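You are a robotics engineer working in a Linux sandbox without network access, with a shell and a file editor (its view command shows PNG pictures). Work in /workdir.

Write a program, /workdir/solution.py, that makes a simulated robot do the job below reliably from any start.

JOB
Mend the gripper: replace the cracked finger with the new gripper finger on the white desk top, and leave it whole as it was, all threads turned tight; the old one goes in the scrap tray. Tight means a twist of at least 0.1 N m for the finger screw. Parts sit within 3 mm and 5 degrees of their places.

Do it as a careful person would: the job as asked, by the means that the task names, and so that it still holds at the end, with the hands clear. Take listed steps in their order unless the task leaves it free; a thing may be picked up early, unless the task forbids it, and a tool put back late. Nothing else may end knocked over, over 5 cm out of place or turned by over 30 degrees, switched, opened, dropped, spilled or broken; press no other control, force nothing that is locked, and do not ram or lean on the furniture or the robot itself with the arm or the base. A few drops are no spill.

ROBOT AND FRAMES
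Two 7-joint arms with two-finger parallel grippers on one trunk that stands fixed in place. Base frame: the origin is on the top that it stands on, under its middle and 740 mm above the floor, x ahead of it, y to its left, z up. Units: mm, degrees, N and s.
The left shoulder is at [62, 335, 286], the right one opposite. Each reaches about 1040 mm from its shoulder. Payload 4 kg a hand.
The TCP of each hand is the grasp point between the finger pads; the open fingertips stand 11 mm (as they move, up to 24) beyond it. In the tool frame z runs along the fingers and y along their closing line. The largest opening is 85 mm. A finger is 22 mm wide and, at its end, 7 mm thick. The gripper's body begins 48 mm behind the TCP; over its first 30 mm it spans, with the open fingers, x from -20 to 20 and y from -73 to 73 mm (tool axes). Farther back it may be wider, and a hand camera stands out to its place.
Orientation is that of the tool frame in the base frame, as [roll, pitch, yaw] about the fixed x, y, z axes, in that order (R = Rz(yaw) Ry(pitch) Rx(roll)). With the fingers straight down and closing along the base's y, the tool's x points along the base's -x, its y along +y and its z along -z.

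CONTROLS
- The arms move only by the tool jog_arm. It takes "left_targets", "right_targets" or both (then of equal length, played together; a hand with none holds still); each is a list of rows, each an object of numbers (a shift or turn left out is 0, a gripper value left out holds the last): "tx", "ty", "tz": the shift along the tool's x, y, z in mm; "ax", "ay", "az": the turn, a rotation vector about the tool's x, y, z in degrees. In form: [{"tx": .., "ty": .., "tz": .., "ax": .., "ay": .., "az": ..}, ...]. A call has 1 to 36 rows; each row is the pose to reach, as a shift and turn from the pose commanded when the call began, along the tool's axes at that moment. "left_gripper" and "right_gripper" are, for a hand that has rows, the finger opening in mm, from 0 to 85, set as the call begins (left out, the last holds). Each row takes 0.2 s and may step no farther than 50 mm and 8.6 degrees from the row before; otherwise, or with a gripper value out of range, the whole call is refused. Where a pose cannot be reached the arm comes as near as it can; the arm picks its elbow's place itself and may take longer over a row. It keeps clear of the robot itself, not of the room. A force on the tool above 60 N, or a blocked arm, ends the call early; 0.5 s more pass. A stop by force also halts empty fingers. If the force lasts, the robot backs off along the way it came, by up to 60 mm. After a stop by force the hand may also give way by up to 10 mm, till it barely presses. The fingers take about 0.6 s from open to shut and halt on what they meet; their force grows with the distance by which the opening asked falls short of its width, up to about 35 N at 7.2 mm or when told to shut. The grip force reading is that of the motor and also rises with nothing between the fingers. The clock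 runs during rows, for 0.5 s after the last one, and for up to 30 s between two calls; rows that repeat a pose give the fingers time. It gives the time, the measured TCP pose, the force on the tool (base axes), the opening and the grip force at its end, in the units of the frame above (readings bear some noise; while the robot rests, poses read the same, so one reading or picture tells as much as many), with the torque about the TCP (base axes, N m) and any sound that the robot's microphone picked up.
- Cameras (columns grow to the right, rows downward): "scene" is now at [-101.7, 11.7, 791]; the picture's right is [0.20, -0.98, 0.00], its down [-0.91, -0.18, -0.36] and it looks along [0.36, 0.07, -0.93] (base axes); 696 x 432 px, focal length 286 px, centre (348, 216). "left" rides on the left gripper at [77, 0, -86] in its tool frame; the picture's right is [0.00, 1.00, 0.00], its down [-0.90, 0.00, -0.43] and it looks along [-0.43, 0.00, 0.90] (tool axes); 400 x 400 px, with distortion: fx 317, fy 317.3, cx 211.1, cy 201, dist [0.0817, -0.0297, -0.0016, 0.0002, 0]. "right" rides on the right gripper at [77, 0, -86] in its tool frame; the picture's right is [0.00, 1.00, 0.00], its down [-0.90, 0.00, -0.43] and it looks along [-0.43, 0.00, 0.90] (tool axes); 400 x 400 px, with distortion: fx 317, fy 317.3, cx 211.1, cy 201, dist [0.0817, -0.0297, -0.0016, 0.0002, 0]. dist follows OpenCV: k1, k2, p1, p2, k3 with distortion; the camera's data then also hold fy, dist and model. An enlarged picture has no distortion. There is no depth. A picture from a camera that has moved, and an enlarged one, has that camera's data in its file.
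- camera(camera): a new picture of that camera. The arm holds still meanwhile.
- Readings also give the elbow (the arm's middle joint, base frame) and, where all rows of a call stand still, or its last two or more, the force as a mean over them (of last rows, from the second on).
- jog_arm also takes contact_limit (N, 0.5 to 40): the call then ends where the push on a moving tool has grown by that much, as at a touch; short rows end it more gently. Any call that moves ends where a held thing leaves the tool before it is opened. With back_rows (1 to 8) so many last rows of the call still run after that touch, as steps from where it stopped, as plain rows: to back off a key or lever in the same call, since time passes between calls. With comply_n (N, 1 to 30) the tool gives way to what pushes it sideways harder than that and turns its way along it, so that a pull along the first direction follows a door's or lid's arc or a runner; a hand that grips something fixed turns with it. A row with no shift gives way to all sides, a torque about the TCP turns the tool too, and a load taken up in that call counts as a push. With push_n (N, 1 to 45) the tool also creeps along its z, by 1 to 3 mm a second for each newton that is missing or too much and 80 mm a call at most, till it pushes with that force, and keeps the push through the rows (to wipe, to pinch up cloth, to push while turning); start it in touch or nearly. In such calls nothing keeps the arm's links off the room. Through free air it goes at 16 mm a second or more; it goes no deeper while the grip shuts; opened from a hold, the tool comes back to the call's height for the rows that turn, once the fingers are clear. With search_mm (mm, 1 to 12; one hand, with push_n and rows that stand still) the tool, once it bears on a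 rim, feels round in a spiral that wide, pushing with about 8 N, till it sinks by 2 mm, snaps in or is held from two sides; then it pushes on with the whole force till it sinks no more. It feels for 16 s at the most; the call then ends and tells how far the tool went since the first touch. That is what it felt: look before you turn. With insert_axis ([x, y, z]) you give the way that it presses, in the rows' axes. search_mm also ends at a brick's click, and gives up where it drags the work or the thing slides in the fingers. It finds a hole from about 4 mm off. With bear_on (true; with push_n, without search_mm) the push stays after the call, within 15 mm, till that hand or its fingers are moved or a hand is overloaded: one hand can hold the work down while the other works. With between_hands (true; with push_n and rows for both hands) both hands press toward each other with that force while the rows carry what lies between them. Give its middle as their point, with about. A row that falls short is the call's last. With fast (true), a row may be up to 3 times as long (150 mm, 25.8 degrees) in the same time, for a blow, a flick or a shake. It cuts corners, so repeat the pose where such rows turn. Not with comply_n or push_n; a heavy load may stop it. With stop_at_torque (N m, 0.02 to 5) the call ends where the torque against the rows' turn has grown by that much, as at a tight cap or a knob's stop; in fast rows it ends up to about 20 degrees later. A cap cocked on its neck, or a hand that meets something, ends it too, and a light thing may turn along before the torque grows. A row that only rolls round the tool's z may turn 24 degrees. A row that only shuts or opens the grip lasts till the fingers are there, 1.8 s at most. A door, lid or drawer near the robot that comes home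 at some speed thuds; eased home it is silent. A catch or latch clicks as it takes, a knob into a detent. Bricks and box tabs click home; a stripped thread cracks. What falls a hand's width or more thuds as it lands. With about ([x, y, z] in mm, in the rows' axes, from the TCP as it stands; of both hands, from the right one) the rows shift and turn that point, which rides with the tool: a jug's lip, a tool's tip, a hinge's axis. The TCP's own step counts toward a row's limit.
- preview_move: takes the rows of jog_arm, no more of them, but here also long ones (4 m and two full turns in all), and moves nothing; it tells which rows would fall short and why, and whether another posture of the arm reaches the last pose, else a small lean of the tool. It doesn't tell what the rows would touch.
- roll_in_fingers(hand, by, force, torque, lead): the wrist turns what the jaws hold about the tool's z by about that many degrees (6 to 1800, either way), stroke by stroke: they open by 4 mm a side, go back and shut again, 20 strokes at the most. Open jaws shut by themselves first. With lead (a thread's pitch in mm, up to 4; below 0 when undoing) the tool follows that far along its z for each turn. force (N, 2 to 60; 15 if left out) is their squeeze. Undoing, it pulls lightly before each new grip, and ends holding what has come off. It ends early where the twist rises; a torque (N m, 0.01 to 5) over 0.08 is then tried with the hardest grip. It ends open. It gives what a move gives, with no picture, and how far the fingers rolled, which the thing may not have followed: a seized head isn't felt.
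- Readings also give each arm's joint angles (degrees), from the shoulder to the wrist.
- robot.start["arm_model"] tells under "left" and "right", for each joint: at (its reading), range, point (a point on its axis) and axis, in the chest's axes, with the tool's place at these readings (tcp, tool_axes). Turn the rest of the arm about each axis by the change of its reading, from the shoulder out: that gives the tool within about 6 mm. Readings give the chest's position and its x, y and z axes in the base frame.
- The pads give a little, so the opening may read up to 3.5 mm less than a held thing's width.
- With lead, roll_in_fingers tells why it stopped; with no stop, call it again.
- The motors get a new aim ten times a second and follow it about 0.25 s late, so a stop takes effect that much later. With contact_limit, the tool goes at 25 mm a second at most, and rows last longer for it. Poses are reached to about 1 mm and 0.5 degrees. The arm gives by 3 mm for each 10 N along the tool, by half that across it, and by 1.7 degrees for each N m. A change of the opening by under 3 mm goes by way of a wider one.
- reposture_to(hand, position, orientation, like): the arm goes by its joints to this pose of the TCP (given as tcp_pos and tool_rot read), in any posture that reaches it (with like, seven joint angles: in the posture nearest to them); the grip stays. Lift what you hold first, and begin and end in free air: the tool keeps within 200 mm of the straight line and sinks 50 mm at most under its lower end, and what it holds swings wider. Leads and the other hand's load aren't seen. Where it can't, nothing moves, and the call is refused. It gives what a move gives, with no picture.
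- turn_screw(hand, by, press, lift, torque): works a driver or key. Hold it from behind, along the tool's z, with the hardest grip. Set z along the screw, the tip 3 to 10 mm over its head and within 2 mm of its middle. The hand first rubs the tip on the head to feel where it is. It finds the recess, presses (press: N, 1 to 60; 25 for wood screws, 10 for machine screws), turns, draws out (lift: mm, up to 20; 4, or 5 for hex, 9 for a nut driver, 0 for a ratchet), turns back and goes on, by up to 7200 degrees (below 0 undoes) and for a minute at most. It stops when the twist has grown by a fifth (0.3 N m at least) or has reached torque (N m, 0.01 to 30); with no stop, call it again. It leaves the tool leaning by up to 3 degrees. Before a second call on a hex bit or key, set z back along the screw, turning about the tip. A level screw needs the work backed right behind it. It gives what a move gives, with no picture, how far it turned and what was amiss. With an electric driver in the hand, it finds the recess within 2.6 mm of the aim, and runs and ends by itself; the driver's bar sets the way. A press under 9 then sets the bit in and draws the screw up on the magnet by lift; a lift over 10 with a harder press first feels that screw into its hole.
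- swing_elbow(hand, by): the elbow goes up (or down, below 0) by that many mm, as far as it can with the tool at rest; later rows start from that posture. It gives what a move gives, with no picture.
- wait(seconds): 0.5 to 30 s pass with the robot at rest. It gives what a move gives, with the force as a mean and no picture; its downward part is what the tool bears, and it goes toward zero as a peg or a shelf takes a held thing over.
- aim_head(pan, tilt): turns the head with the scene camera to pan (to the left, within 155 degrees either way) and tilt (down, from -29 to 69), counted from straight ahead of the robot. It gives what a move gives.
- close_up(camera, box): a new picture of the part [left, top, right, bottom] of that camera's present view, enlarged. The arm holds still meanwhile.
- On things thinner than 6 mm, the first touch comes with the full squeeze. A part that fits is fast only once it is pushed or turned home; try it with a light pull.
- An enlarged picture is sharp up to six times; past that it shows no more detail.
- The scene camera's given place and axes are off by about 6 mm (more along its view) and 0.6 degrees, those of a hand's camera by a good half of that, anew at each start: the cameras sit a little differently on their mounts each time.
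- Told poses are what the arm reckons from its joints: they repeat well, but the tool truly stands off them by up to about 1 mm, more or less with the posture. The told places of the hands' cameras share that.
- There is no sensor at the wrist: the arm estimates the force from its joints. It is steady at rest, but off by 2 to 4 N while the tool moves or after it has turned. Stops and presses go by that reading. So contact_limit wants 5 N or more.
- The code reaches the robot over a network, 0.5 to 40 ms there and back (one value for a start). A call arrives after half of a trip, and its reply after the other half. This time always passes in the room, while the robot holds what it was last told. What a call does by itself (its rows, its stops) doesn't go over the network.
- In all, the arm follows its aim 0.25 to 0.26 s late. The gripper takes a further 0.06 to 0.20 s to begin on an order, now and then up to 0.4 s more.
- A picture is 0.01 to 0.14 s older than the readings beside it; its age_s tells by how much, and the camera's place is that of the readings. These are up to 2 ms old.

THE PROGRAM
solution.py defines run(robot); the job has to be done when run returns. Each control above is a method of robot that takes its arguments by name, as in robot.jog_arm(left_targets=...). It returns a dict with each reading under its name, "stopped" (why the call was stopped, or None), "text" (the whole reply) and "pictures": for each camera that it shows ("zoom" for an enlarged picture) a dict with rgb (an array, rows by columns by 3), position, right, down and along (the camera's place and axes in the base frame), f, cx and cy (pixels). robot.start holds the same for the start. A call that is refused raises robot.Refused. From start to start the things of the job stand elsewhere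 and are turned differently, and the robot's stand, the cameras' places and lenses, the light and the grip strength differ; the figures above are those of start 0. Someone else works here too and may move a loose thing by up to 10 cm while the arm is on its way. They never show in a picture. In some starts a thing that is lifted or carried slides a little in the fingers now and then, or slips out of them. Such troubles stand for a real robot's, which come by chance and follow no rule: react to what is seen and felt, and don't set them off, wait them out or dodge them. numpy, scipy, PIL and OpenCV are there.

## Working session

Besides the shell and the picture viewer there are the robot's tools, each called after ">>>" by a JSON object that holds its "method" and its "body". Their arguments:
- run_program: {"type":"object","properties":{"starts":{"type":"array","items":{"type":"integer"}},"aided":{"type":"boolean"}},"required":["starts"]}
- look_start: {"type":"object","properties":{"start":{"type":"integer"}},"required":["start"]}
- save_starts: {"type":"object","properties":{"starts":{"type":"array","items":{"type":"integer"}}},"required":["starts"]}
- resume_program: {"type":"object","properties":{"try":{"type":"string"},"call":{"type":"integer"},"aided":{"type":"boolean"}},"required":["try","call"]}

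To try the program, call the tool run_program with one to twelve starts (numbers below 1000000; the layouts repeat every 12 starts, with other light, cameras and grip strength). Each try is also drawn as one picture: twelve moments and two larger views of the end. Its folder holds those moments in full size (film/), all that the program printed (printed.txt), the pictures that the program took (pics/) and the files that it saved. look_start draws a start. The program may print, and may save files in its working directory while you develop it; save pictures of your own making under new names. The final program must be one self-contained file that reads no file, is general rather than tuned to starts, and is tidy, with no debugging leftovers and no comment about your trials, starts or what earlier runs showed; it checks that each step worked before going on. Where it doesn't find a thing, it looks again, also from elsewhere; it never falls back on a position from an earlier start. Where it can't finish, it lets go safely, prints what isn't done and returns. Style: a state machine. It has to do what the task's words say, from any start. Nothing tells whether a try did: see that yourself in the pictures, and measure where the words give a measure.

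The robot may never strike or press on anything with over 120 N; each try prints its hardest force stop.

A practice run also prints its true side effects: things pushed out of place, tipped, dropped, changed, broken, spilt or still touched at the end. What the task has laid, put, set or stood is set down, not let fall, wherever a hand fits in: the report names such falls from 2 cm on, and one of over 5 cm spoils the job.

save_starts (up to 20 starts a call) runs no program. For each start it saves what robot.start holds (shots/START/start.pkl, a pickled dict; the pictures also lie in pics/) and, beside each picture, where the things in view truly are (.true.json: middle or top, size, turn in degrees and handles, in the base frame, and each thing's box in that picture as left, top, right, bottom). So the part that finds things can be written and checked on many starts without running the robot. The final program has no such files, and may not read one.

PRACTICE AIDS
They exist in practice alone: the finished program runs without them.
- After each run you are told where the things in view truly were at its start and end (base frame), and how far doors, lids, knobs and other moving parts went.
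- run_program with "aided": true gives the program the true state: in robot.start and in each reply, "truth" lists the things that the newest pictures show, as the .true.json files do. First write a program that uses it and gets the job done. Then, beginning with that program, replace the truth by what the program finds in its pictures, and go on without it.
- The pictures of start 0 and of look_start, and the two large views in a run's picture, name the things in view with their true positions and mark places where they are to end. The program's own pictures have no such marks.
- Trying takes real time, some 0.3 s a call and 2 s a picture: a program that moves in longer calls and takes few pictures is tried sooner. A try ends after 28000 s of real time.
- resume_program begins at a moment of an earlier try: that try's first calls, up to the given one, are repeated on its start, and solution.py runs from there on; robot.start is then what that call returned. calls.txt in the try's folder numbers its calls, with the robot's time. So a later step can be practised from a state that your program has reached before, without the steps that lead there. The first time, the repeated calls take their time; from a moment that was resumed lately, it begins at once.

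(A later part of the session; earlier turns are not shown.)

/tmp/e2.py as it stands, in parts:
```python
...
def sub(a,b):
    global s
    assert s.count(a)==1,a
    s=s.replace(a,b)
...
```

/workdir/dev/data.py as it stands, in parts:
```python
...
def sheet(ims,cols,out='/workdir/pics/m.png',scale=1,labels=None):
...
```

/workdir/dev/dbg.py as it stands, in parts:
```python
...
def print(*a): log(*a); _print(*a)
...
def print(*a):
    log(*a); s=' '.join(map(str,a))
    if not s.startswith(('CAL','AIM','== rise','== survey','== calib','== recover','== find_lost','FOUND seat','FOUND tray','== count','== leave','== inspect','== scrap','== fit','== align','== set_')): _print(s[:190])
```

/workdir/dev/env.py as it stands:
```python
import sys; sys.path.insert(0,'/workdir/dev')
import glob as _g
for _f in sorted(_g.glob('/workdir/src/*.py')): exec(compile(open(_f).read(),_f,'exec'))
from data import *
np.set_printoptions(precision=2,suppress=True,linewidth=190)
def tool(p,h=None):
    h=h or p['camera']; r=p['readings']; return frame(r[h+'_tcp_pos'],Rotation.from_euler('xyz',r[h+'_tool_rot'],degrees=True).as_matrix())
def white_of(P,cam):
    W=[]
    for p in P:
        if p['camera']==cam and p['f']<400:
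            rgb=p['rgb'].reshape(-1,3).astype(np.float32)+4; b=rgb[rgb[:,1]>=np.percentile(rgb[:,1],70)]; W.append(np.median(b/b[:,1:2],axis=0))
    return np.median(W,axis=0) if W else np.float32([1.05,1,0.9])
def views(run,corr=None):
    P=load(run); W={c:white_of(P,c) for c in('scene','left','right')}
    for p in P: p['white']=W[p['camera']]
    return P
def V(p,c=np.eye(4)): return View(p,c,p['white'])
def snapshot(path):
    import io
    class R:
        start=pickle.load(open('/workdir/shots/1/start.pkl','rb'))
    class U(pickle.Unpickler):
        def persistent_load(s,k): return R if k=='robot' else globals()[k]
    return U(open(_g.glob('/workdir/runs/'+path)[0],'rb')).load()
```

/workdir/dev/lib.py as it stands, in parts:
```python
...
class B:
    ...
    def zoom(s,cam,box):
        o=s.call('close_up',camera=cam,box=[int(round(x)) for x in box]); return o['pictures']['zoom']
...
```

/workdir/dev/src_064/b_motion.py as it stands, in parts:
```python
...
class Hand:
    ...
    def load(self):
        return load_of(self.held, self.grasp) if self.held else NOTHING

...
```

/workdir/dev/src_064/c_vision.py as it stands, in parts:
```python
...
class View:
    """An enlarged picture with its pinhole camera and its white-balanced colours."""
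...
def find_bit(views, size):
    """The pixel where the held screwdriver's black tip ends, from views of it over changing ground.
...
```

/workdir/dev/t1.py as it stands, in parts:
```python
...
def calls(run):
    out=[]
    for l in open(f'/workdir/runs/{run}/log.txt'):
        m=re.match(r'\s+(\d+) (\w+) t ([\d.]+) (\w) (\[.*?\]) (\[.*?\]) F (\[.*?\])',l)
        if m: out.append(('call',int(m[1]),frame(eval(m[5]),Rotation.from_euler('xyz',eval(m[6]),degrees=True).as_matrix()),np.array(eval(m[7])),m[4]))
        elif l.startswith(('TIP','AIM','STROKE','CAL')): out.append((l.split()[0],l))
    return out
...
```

View /workdir/pics/m.png

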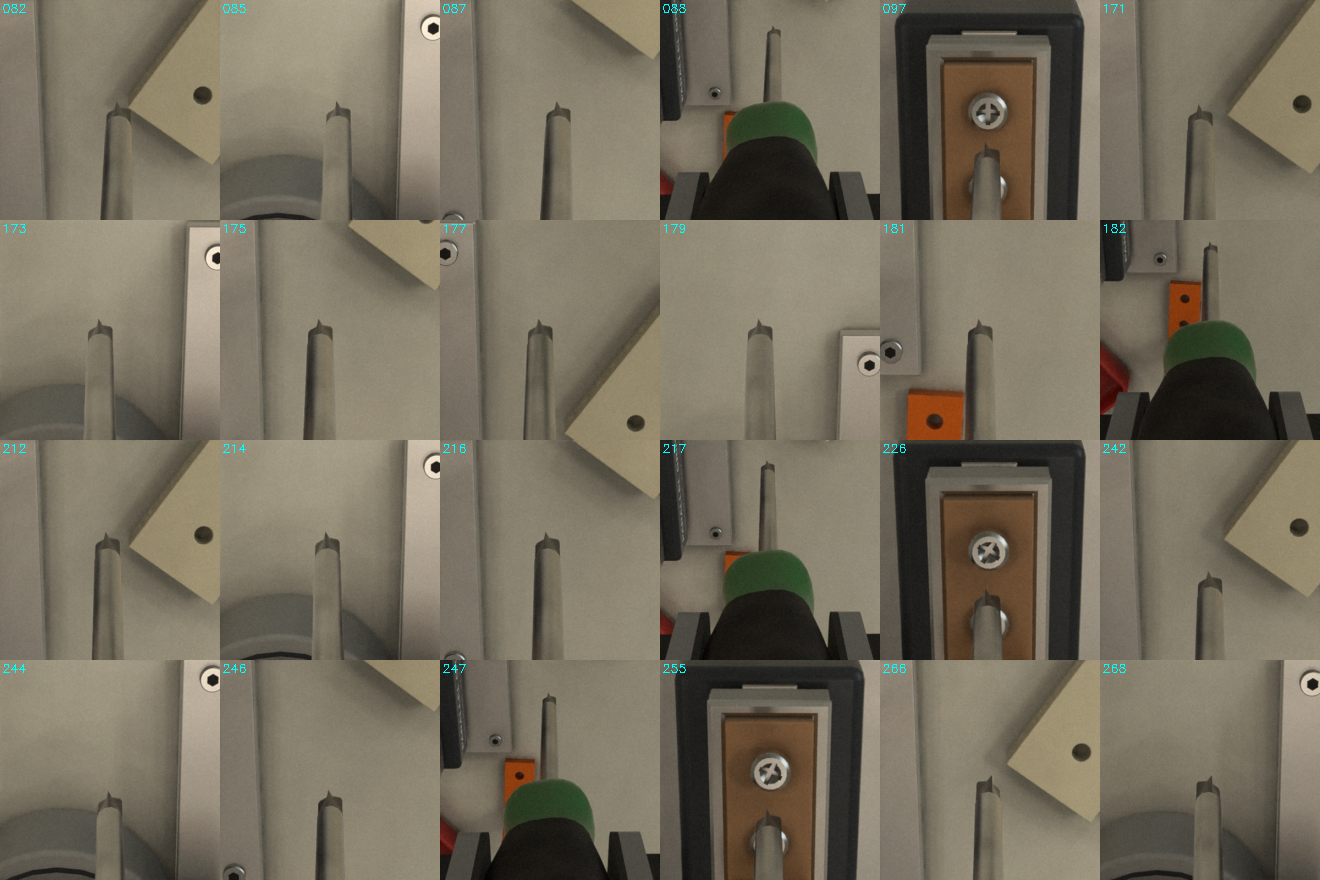

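View /workdir/runs/064_start125/film.png

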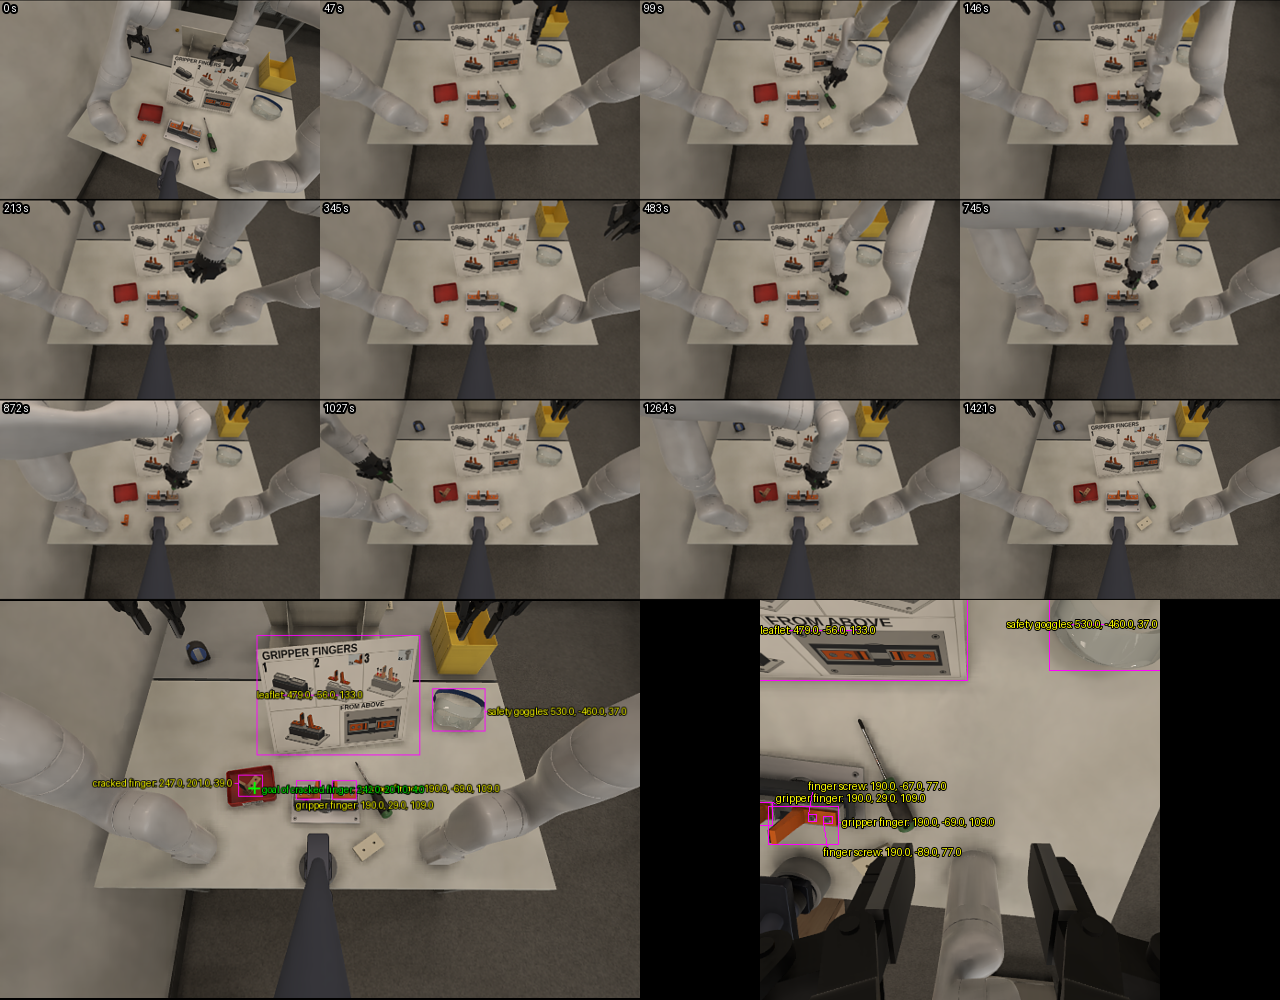

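```bash
cd /workdir && cut -c1-150 runs/064_start125/printed.txt | head -12; awk '$1>36 && $1<270 {printf "%s:%d:%s ",$1,$2,substr($4,1,3)}' runs/064_start125/calls.txt; echo; ls runs/064_start125/film
```

```text
pass_driver: the screwdriver has slipped out of the fingers
pick_driver: the right hand was stopped: stopped in row 2 (right hand): the force on the tool passed its limit at 66 N (the readings are from after th
recover: the right hand was stopped: stopped in row 3 (right hand): the force on the tool passed its limit at 87 N (the readings are from after the st
pass_driver: the screwdriver has slipped out of the fingers
pick_driver: the right hand was stopped: stopped in row 2 (right hand): the force on the tool passed its limit at 60 N (the readings are from after th
recover: the right hand was stopped: stopped in row 3 (right hand): the force on the tool passed its limit at 74 N (the readings are from after the st
pass_driver: the screwdriver has slipped out of the fingers
pick_driver: the right hand was stopped: stopped in row 2 (right hand): the force on the tool passed its limit at 68 N (the readings are from after th
recover: the screwdriver has slipped out of the fingers
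pick_driver: the left hand was stopped: stopped in row 3 (left hand): the arm was blocked; the commanded pose is now the measured one
recover: the left hand was stopped: stopped in row 3 (left hand): the arm was blocked; the commanded pose is now the measured one
pass_driver: the screwdriver has slipped out of the fingers
37:79:clo 38:82:rep 39:83:clo 40:86:rep 41:86:clo 42:94:rep 43:97:rep 44:98:jog 45:98:clo 46:99:jog 47:99:clo 48:100:jog 49:102:jog 50:103:jog 51:104:jog 52:106:jog 53:107:rep 54:111:rep 55:112:jog 56:116:rep 57:116:clo 58:116:clo 59:117:clo 60:117:clo 61:117:clo 62:121:rep 63:121:clo 64:129:rep 65:129:clo 66:133:rep 67:133:clo 68:137:rep 69:138:jog 70:138:clo 71:139:jog 72:139:clo 73:140:jog 74:142:jog 75:144:jog 76:145:jog 77:146:jog 78:147:jog 79:148:jog 80:150:rep 81:152:jog 82:152:jog 83:154:jog 84:157:rep 85:157:clo 86:157:clo 87:158:clo 88:158:clo 89:158:clo 90:162:rep 91:162:clo 92:170:rep 93:170:clo 94:174:rep 95:174:clo 96:186:rep 97:187:jog 98:187:clo 99:188:jog 100:188:clo 101:189:jog 102:191:jog 103:192:jog 104:193:jog 105:194:jog 106:194:jog 107:195:jog 108:198:rep 109:199:jog 110:202:rep 111:208:rep 112:208:clo 113:208:clo 114:208:clo 115:208:clo 116:208:clo 117:213:rep 118:213:clo 119:221:rep 120:221:clo 121:225:rep 122:225:clo 123:236:rep 124:237:jog 125:237:clo 126:238:jog 127:238:clo 128:239:jog 129:241:jog 130:242:jog 131:243:jog 132:244:jog 133:245:jog 134:246:jog 135:250:rep 136:255:rep 137:255:clo 138:255:clo 139:255:clo 140:255:clo 141:255:clo 142:260:rep 143:260:clo 144:268:rep 145:268:clo 146:272:rep 147:272:clo 148:280:rep 149:287:rep 150:288:jog 151:288:clo 152:289:jog 153:289:clo 154:290:jog 155:292:jog 156:294:jog 157:295:jog 158:297:jog 159:298:jog 160:299:jog 161:300:jog 162:302:rep 163:304:jog 164:305:jog 165:306:jog 166:314:rep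 167:314:clo 168:314:clo 169:314:clo 170:314:clo 171:314:clo 172:321:rep 173:321:clo 174:333:rep 175:333:clo 176:337:rep 177:337:clo 178:344:rep 179:352:rep 180:353:jog 181:353:clo 182:354:jog 183:354:clo 184:354:jog 185:357:jog 186:358:jog 187:359:jog 188:360:jog 189:361:jog 190:363:jog 191:365:rep 192:365:jog 193:367:jog 194:369:rep 195:370:jog 196:372:jog 197:374:rep 198:374:jog 199:376:jog 200:378:rep 201:380:jog 202:381:jog 203:382:jog 204:390:rep 205:390:clo 206:390:clo 207:390:clo 208:390:clo 209:390:clo 210:396:rep 211:396:clo 212:409:rep 213:409:clo 214:412:rep 215:412:clo 216:420:rep 217:428:rep 218:429:jog 219:429:clo 220:430:jog 221:430:clo 222:431:jog 223:433:jog 224:434:jog 225:435:jog 226:437:jog 227:437:jog 228:439:jog 229:441:rep 230:444:rep 231:445:jog 232:446:rep 233:452:rep 234:452:clo 235:452:clo 236:452:clo 237:452:clo 238:452:clo 239:457:rep 240:457:clo 241:468:rep 242:468:clo 243:472:rep 244:472:clo 245:477:rep 246:478:jog 247:478:clo 248:479:jog 249:479:clo 250:480:jog 251:482:jog 252:483:jog 253:484:jog 254:486:jog 255:489:rep 256:491:rep 257:492:rep 258:494:jog 259:498:rep 260:498:jog 261:502:jog 262:505:jog 263:507:jog 264:508:jog 265:508:jog 266:512:rep 267:516:rep 268:518:rep 269:519:jog 
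00_0s.png
01_47s.png
02_99s.png
03_146s.png
04_213s.png
05_345s.png
06_483s.png
07_745s.png
08_872s.png
09_1027s.png
10_1264s.png
11_1421s.png
```

```bash
cd /workdir && python3 - <<'E'
import sys,glob; sys.path.insert(0,'/workdir/dev')
from data import *
fs=sorted(glob.glob('/workdir/runs/064_start125/pics/*zoom.png')); n=lambda f:int(f.split('/')[-1][:3])
print([n(f) for f in fs][20:75])
fs=[f for f in fs if 60<=n(f)<=135 and cv2.imread(f).shape[0]==400][:8]
sheet([cv2.imread(f)[...,::-1] for f in fs],4,scale=0.8,labels=[n(f) for f in fs])
E
grep -n "def fit_driver" -A45 src/c_vision.py
```

```text
[61, 73, 74, 75, 77, 78, 80, 83, 85, 89, 91, 106, 107, 108, 109, 110, 113, 115, 118, 122, 124, 137, 138, 139, 140, 141, 144, 146, 149, 153, 155, 166, 167, 168, 169, 170, 172, 175, 177, 182, 184, 199, 200, 201, 202, 203, 206, 208, 210, 215, 217, 241, 242, 243, 244]
321:def fit_driver(views):
322-    """(overlap, pose) of a screwdriver in any attitude, from several views of its handle."""
323-    greens = {view: [pixels for pixels, _ in view.blobs(view.mask("green"), 60, 20, 4000, whole=False)]
324-              for view in views}
325-    canvases = [Canvas(view, np.vstack(patches), 70) for view, patches in greens.items() if patches]
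326-
327-    def placed(values):
328-        return level(values[:3], values[3]) @ turn(y=values[4]) @ shift(x=-CAP)
329-
330-    def misfit(values):
331-        pose, lacks = placed(values), []
332-        for canvas in canvases:
333-            view = canvas.view
334-            parts = sorted(HANDLE, key=lambda part: -norm(apply(pose, part[0].mean(0)) - view.pose[:3, 3]))
335-            lacks.append(1 - canvas.overlap(canvas.draw(pose, parts)))
336-        lowest = min(values[2] - 15, apply(pose, (DRIVER_LENGTH, 0, 0))[2])
337-        return np.mean(lacks) + min(max(lowest, 0) / 300, 0.06) + (min(lowest, 0) / 30) ** 2
338-
339-    guesses = []
340-    for pair in itertools.combinations(views, 2):
341-        origins = np.array([view.pose[:3, 3] for view in pair])
342-        for patches in itertools.product(*(greens[view] for view in pair)):
343-            rays = unit(np.array([view.ray(pixels.mean(0)) for view, pixels in zip(pair, patches)]))
344-            ends = origins + rays * np.linalg.lstsq(rays.T * (1, -1), origins[1] - origins[0], rcond=None)[0][:, None]
345-            crossing = norm(ends[0] - ends[1]) < 12 and 0 < ends[0, 2] < 260
346-            if crossing and all(norm(ends[0] - each[:3]) > 12 for each in guesses):
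347-                guesses.append(min((np.r_[ends.mean(0), yaw, dip] for yaw in range(0, 360, 12)
348-                                    for dip in (-50, -25, 0, 20, 40, 55, 70)), key=misfit))
349-    fits = [descend(misfit, guess, (4, 4, 6, 8, 8)) for guess in sorted(guesses, key=misfit)[:3]]
350-    lack, values = min(fits, key=lambda fit: fit[0], default=(1, np.zeros(5)))
351-    return 1 - lack, placed(values)
352-
353-
354-def find_specks(view):
355-    """Points where something as small as a screw stands out from the desk or from the tray's floor."""
356-    shades = np.uint8(np.clip(np.log(view.rgb) * 60 + 200, 0, 255))
357-    ground = cv2.medianBlur(shades, int(32 / view.pixel_size(view.ground(view.centre, 0))) | 1)
358-    odd = cv2.absdiff(shades, ground).max(-1) / 60
359-    even = (view.mask("pale") & (view.light > 0.5) | view.mask("red")) & (odd < 0.17)
360-    specks = [(view.sample(even, middle + rings([17], 15)).mean(), middle)
361-              for _, middle in view.blobs(smoothed(odd > 0.3, cv2.MORPH_CLOSE, 3), 4, 35, 300)]
362-    return [(0.8 * evenness, frame(middle * (1, 1, 0)) @ SCREW_RESTS[0]) for evenness, middle in specks]
363-
364-
365-def find_screws(view):
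366-    """Loose screws: in an enlarged view by their glinting facets and threads, else as mere specks."""
```

View /workdir/pics/m.png

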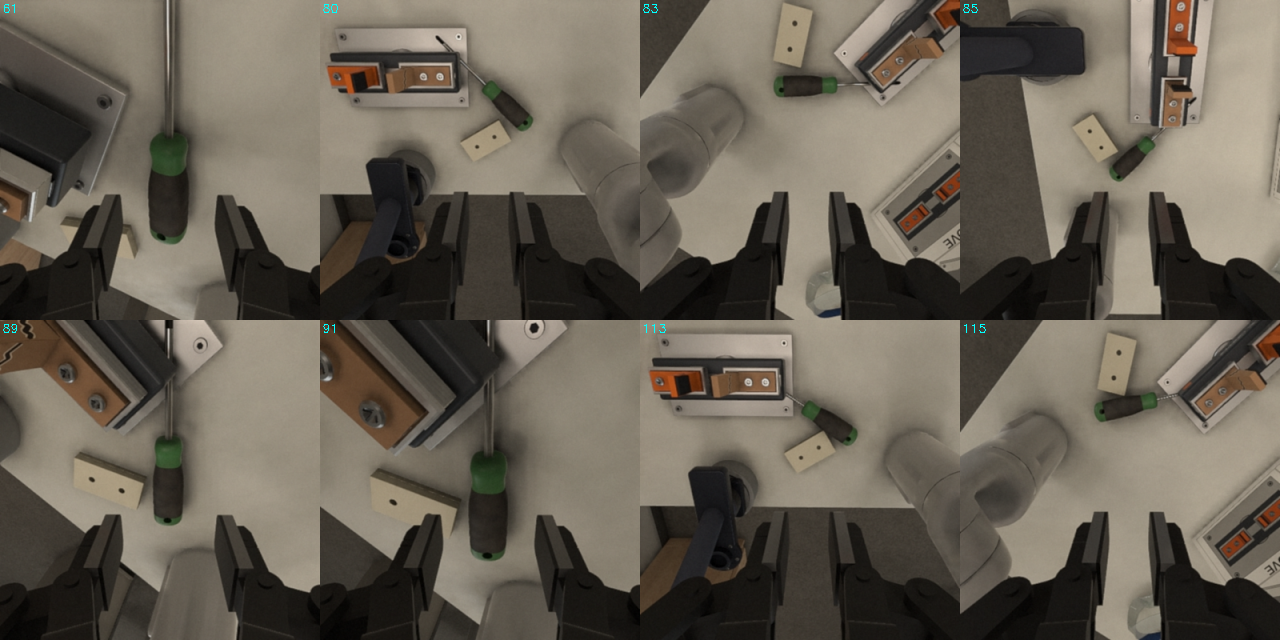

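```bash
cd /workdir && for r in 126 128 129 132; do echo $r; grep -c . runs/064_start$r/calls.txt; done; cat runs/064_start129/printed.txt | head -4; python3 - <<'E'
import re
for r in (126,128,129):
    L=[l.split() for l in open('/workdir/runs/064_start%d/calls.txt'%r) if l[0].isdigit()]
    s=''.join(l[3][0] for l in L); print(r,re.sub(r'j{8,}',lambda m:'[j%d]'%len(m[0]),s)[:420])
E
python3 - <<'E'
import glob,json,numpy as np
for f in sorted(glob.glob('/workdir/runs/064_start132/pics/*zoom.json')):
    k=int(f.split('/')[-1][:3])
    if k in (97,226,255,317,362,408,528): d=json.load(open(f)); print(k,np.round(d['position'],1),round(d['f']))
E
```

```text
126
572
128
596
129
819
132
786
undo_screws: the screwdriver has slipped out of the fingers
pass_driver: the screwdriver has slipped out of the fingers
check_screws: the screwdriver has slipped out of the fingers
find_lost: the screwdriver is nowhere to be seen
126 jjrrracccccccrcrcrcrcrcrcrrcrcrcrcrcrcrrrjcjcjjjjjrrrjrjjjjjjrrrjcjccjjjjjjjc[j80]rjcjccjjjjjjjc[j21]c[j67]rrrjcjcjjjjjjrc[j8]rjcjcjjjjjrrrjjjjjjrcrjjjjjjjrcrrjcrcrjjjjjrrjjjjjjjrcrrjcrcrrjjjjjrrrjjjjjjjrcrrrjcjccjjjjjjjc[j33]c[j69]c[j31]rjcjccjjjjjjjc[j9]cjjjjjjjrrrjrjjjjjrrrrjjjjjjcrrccccc
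128 jjrracccccccrcrcrcrcrcrcrrcrcrcrcrcrcrrrjcjcjjjjjrrjrjjjjjjrrrjcjcjcjcjccjjjjjjjc[j69]c[j70]rrrjcjcjjjjjjrc[j8]rjcjcjjjjjrrjjjjjjrcrjjjjjjjrcrrjcrcrrjjjjjrrjjjjjjjrcrrjcrcrrjjjjjrrrjjjjjjjrcrrrjcjccjjjjjjjc[j39]c[j65]rjcjccjjjjjjjc[j36]c[j28]rjcjccjjjjjjjc[j9]c[j16]rrrjrjjjjjrrrjjrcccccrcrcrcrccccc
129 jjrracccccccrcrcrcrcrrcrcrrcrcrcrcrcrcrrjcjcjjjjjrrjrjjjjjjrrjcjcjjrrcccccrcrcrcrjcjcjjjjjrjrcccccrcrcrcrjcjcjjjjjrrrjrjjjjjjrrrjcjccjjjjjjjc[j69]c[j67]rrrjcjcjjjjjjrrc[j8]rrjcjcjjjjjrrjjjjjjrcrrjcrcrjjjjjrrjjjjjjjrcrrjcrcrjjjjjrrjjjjjjjrcrrrrrjcjccjjjjjjjc[j30]c[j63]c[j34]rjjrrcccccccrcrcrcrcrcrrcrrcrrcrrcrrcrrcrrcrcrcrrcrrcrcccccccrcrcrcrcrcrrcrrcrrcrrcrrcrrcrrcrcrcrrcrrcrcccccccrcrcrcrrcrrcrrcrrcrrcrrcrrcrrcrrcrcr
97 [113.3 161.3 362.2] 1895
226 [112.7 169.8 359.3] 1914
255 [110.7 170.2 360.2] 1895
317 [112.2 165.7 361.2] 1895
362 [111.1 165.3 361.4] 1895
408 [111.7 164.6 361.7] 1895
528 [111.7 168.1 360.5] 1914
```

```bash
cd /workdir && grep -n "def find_bit" -A42 src/c_vision.py; sed -n 15,106p src/c_vision.py; cat runs/064_start132/pics/082_zoom.json | head -c 600
```

```text
419:def find_bit(views, size):
420-    """The pixel where the held screwdriver's black tip ends, from views of it over changing ground.
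421-
422-    size is the width of a pixel at the tip."""
423-    light = np.max([view.light for view in views], axis=0)
424-    dark = np.maximum(1 - light / np.median(light), 0)
425-
426-    def box(width, height, right=0.0, down=0.0):
427-        mean = ndimage.uniform_filter(dark, (int(height / size), int(width / size)))
428-        return ndimage.shift(mean, (-down / size, -right / size), order=0, cval=1)
429-
430-    fit = box(6, 2) - np.max([box(9, 2, down=-5), box(2, 4, right=-5), box(2, 4, right=5)], axis=0)
431-    row, column = np.unravel_index(fit.argmax(), fit.shape)
432-    if fit[row, column] < 0.25:
433-        return None
434-    corner = np.array([column - int(4.5 / size), row - int(5 / size)])
435-    black = dark[corner[1]:row + int(1 / size), corner[0]:column + int(4.5 / size)] > 0.55 * box(6, 2)[row, column]
436-    columns = np.nonzero(black.sum(0) > 2)[0]
437-    middle = (columns[0] + columns[-1]) / 2
438-    if not 4.2 < np.ptp(columns) * size < 7.2:
439-        return None
440-    return corner + (middle, black.argmax(0)[columns[np.abs(columns - middle) * size < 2.7]].mean() - 0.5)
441-
442-
443-def adjust(sightings, guess):
444-    """The camera's correction and the seat's pose that explain several views of the seat's two screws."""
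445-    def unpack(values):
446-        return frame(values[:3]) @ turn(*values[3:6]), level((*values[6:8], POCKET_FLOOR), values[8])
447-
448-    def residuals(values):
449-        correction, seat = unpack(values)
450-        heads = apply(seat, HOLES + (0, 0, HEAD_RIM))
451-        errors = []
452-        for view, pixels in sightings:
453-            view.pose = view.told @ correction
454-            errors.append((view.pixels(heads) - pixels).ravel() * view.pixel_size(heads[0]))
455-        return np.r_[np.concatenate(errors) / 0.12, values[:6] / (2, 2, 5, 0.35, 0.35, 0.35)]
456-
457-    fit = least_squares(residuals, np.r_[np.zeros(6), guess[:2, 3], heading(guess[:3, 0])])
458-    residuals(fit.x)
459-    return (*unpack(fit.x), 0.12 * np.abs(fit.fun[:-6]).max())
class View:
    """An enlarged picture with its pinhole camera and its white-balanced colours."""

    def __init__(self, picture, correction, white):
        self.told = camera_pose(picture)
        self.pose = self.told @ correction
        self.focal, self.centre = picture["f"], np.array([picture["cx"], picture["cy"]]) - 0.5
        self.rgb = (cv2.GaussianBlur(picture["rgb"].astype(np.float32), (0, 0), 1.0) + 4) / white
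        red, green, blue = np.moveaxis(np.log(self.rgb), -1, 0)
        self.redness, self.yellowness = red - green, green - blue
        grey = (np.abs(self.redness) < 0.12) & (np.abs(self.yellowness) < 0.15)
        self.rgb /= np.percentile(self.rgb[grey, 1] if grey.mean() > 0.1 else self.rgb.max(-1), 75)
        self.light, self.excess = self.rgb.max(-1), self.rgb[..., 0] - self.rgb[..., 2]

    def mask(self, colour):
        (least_red, most_red), (least_yellow, most_yellow) = COLOURS[colour]
        mask = ((self.redness > least_red) & (self.redness < most_red) & (self.light > 0.2)
                & (self.yellowness > least_yellow) & (self.yellowness < most_yellow))
        return smoothed(mask, cv2.MORPH_OPEN, 3)

    def pixels(self, points):
        local = (np.asarray(points) - self.pose[:3, 3]) @ self.pose[:3, :3]
        return self.centre + self.focal * local[..., :2] / np.maximum(local[..., 2:], 1.0)

    def ray(self, pixel):
        return self.pose[:3, :3] @ np.r_[(np.asarray(pixel) - self.centre) / self.focal, 1]

    def ground(self, pixel, height):
        """The point at this height that shows at the pixel."""
        ray = self.ray(pixel)
        return self.pose[:3, 3] + ray * (height - self.pose[2, 3]) / min(ray[2], -0.05)

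    def pixel_size(self, point):
        return abs((point - self.pose[:3, 3]) @ self.pose[:3, 2]) / self.focal

    def sample(self, image, points):
        """The image's values where these points show."""
        columns, rows = np.moveaxis(self.pixels(points), -1, 0)
        return ndimage.map_coordinates(image.astype(np.float32), (rows, columns), order=1, mode="nearest")

    def blobs(self, mask, height, least, most, span=0.0, whole=True):
        """(pixels, middle) of each patch of the mask whose area in mm2 lies in the range.

        Two patches within span of each other with something dark between them also count as one."""
        labels = ndimage.label(ndimage.binary_fill_holes(mask))[0]

        def within(patches, smallest):
            blobs = [(pixels, self.ground(pixels.mean(0), height)) for pixels in patches]
            return [(pixels, middle) for pixels, middle in blobs
                    if smallest < len(pixels) * self.pixel_size(middle) ** 2 < most]

        if whole:
            labels[np.isin(labels, np.r_[labels[[0, -1]].ravel(), labels[:, [0, -1]].ravel()])] = 0
        patches = ndimage.value_indices(labels, ignore_value=0).values()
        pieces = within([np.c_[columns, rows] for rows, columns in patches], least / 6)
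        pairs = [np.vstack([one, other]) for (one, here), (other, there) in itertools.combinations(pieces, 2)
                 if norm(here - there) < span and self.sample(self.light, np.linspace(here, there, 20)).min() < 0.38]
        return within([pixels for pixels, _ in pieces] + pairs, least)


class Eye:
    """A camera, with the correction of its told place once that is known."""

    def __init__(self, name, link, carrier=np.eye(4)):
        picture = link.robot.start["pictures"][name]
        self.name, self.link = name, link
        self.size = np.array(picture["rgb"].shape[1::-1])
        self.focal, self.centre = picture["f"], np.array([picture["cx"], picture["cy"]])
        self.mount = inverse(carrier) @ camera_pose(picture)
        self.correction = np.eye(4)
        self.whites = []            # the colour of the desk in each wide view so far

    def view(self, picture):
        return View(picture, self.correction, np.median(self.whites, axis=0))

    def picture(self, low, high):
        box = [int(round(value)) for value in (*low, *high)]
        return self.link.call("close_up", camera=self.name, box=box)["pictures"]["zoom"]

    def wide(self):
        picture = self.picture((0, 0), self.size)
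        rgb = picture["rgb"].reshape(-1, 3).astype(np.float32) + 4
        bright = rgb[rgb[:, 1] >= np.percentile(rgb[:, 1], 70)]
        self.whites.append(np.median(bright / bright[:, 1:2], axis=0))
        return self.view(picture)

    def close(self, carrier, point, half):
        """A view of what lies within so many mm of the point."""
        local = apply(inverse(carrier @ self.mount @ self.correction), point)
        radius = np.clip(self.focal * half / max(local[2], 1), self.size.min() / 12, self.size.min() / 2)
        middle = np.clip(self.centre + self.focal * local[:2] / max(local[2], 1), radius, self.size - radius)
        return self.view(self.picture(middle - radius, middle + radius))
{"position": [202.3, 155.0, 406.2], "right": [1.0, -0.0072, -0.0037], "down": [-0.0048, -0.9028, 0.4301], "along": [-0.0064, -0.4301, -0.9028], "f": 1813.6, "cx": 217.5, "cy": 444.4, "age_s": 0.084}
```

```bash
cd /workdir && cat > dev/b1.py <<'E'
exec(open('/workdir/dev/env.py').read())
import json,glob,sys
def pics(run):
    out=[]
    for f in sorted(glob.glob(f'/workdir/runs/{run}/pics/*zoom.png')):
        d=json.load(open(f[:-3]+'json')); d['rgb']=np.ascontiguousarray(cv2.imread(f)[...,::-1]); d['n']=int(f.split('/')[-1][:3]); out.append(d)
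    return out
def white(P):
    W=[]
    for p in P:
        if p['f']<400 and p['rgb'].shape[1]==400:
            rgb=p['rgb'].reshape(-1,3).astype(np.float32)+4; b=rgb[rgb[:,1]>=np.percentile(rgb[:,1],70)]; W.append(np.median(b/b[:,1:2],axis=0))
    return np.median(W,axis=0)
def series(P):
    S=[];cur=[]
    for p in P:
        if 1700<p['f']<1890 and p['cy']>380 and p['position'][2]>380:
            if cur and (p['n']-cur[-1]['n']>4 or abs(p['cy']-cur[-1]['cy'])>1): S.append(cur); cur=[]
            cur.append(p)
    return S+[cur]
if __name__=='__main__':
  for run in sys.argv[1:]:
    P=pics(run); w=white(P); ims=[];lab=[]
    for s in series(P):
        vs=[];res=[]
        for p in s:
            vs.append(View(p,np.eye(4),w)); size=251/p['f']; px=find_bit(vs,size); res.append(None if px is None else px.round(1).tolist())
        print(run,s[0]['n'],res)
        im=np.clip(np.max([v.light for v in vs],axis=0)*200,0,255).astype(np.uint8); im=np.dstack([im]*3)
        if px is not None: cv2.circle(im,tuple(int(round(x)) for x in px),2,(255,0,0),-1)
        ims.append(im[130:270,130:270]); lab.append(s[0]['n'])
    sheet(ims,8,scale=1.1,labels=lab)
E
python3 dev/b1.py 064_start126 064_start128 064_start132 | cut -c1-200
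```

```text
064_start126 84 [[201.0, 201.2], [201.0, 201.0]]
064_start126 194 [[191.0, 192.6], [191.0, 192.5]]
064_start126 415 [[191.0, 188.4], [191.0, 188.3]]
064_start126 570 [[191.0, 194.1], [191.0, 194.1]]
064_start128 81 [None, [196.5, 148.1], None, [195.0, 148.7], [195.0, 148.7]]
064_start128 373 [[196.0, 242.3], [196.5, 242.1]]
064_start128 498 [[196.0, 207.1], [196.5, 207.1]]
064_start128 580 [[197.5, 205.7], [197.5, 205.6]]
064_start132 82 [[368.0, 160.2], [215.0, 195.7], [215.0, 196.0]]
064_start132 171 [[367.0, 175.9], None, None, None, None, None]
064_start132 212 [[369.5, 160.0], [195.0, 178.8], [195.0, 178.8]]
064_start132 242 [[361.5, 146.0], [200.0, 249.7], [200.0, 249.5]]
064_start132 266 [[365.5, 154.9], [196.0, 220.9], [197.5, 226.6], [198.0, 226.5]]
064_start132 303 [[370.5, 158.0], [202.0, 191.9], [202.0, 192.0]]
064_start132 349 [[365.0, 164.7], [198.0, 210.0], [197.5, 210.1]]
064_start132 394 [[364.5, 167.6], [198.0, 208.9], [197.5, 209.2]]
064_start132 440 [[365.5, 168.3], [193.0, 191.7], [192.5, 191.7]]
064_start132 515 [[368.5, 159.3], [197.0, 206.0], [197.5, 206.6]]
064_start132 560 [[362.5, 155.4], [194.5, 213.6], [195.0, 213.7]]
064_start132 594 [[363.0, 153.5], [198.5, 206.1], [198.5, 206.4]]
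064_start132 628 [[365.0, 153.1], [194.5, 203.1], [194.5, 203.6]]
064_start132 661 [[372.5, 162.8], None, [201.5, 194.7], [201.5, 194.7]]
064_start132 703 [[365.0, 157.6], [196.5, 205.6], [196.0, 205.7]]
064_start132 748 [[363.5, 158.1], [195.0, 204.6], [195.0, 204.8]]
064_start132 792 [[367.5, 158.8], [195.5, 206.8], [195.5, 207.0]]
```

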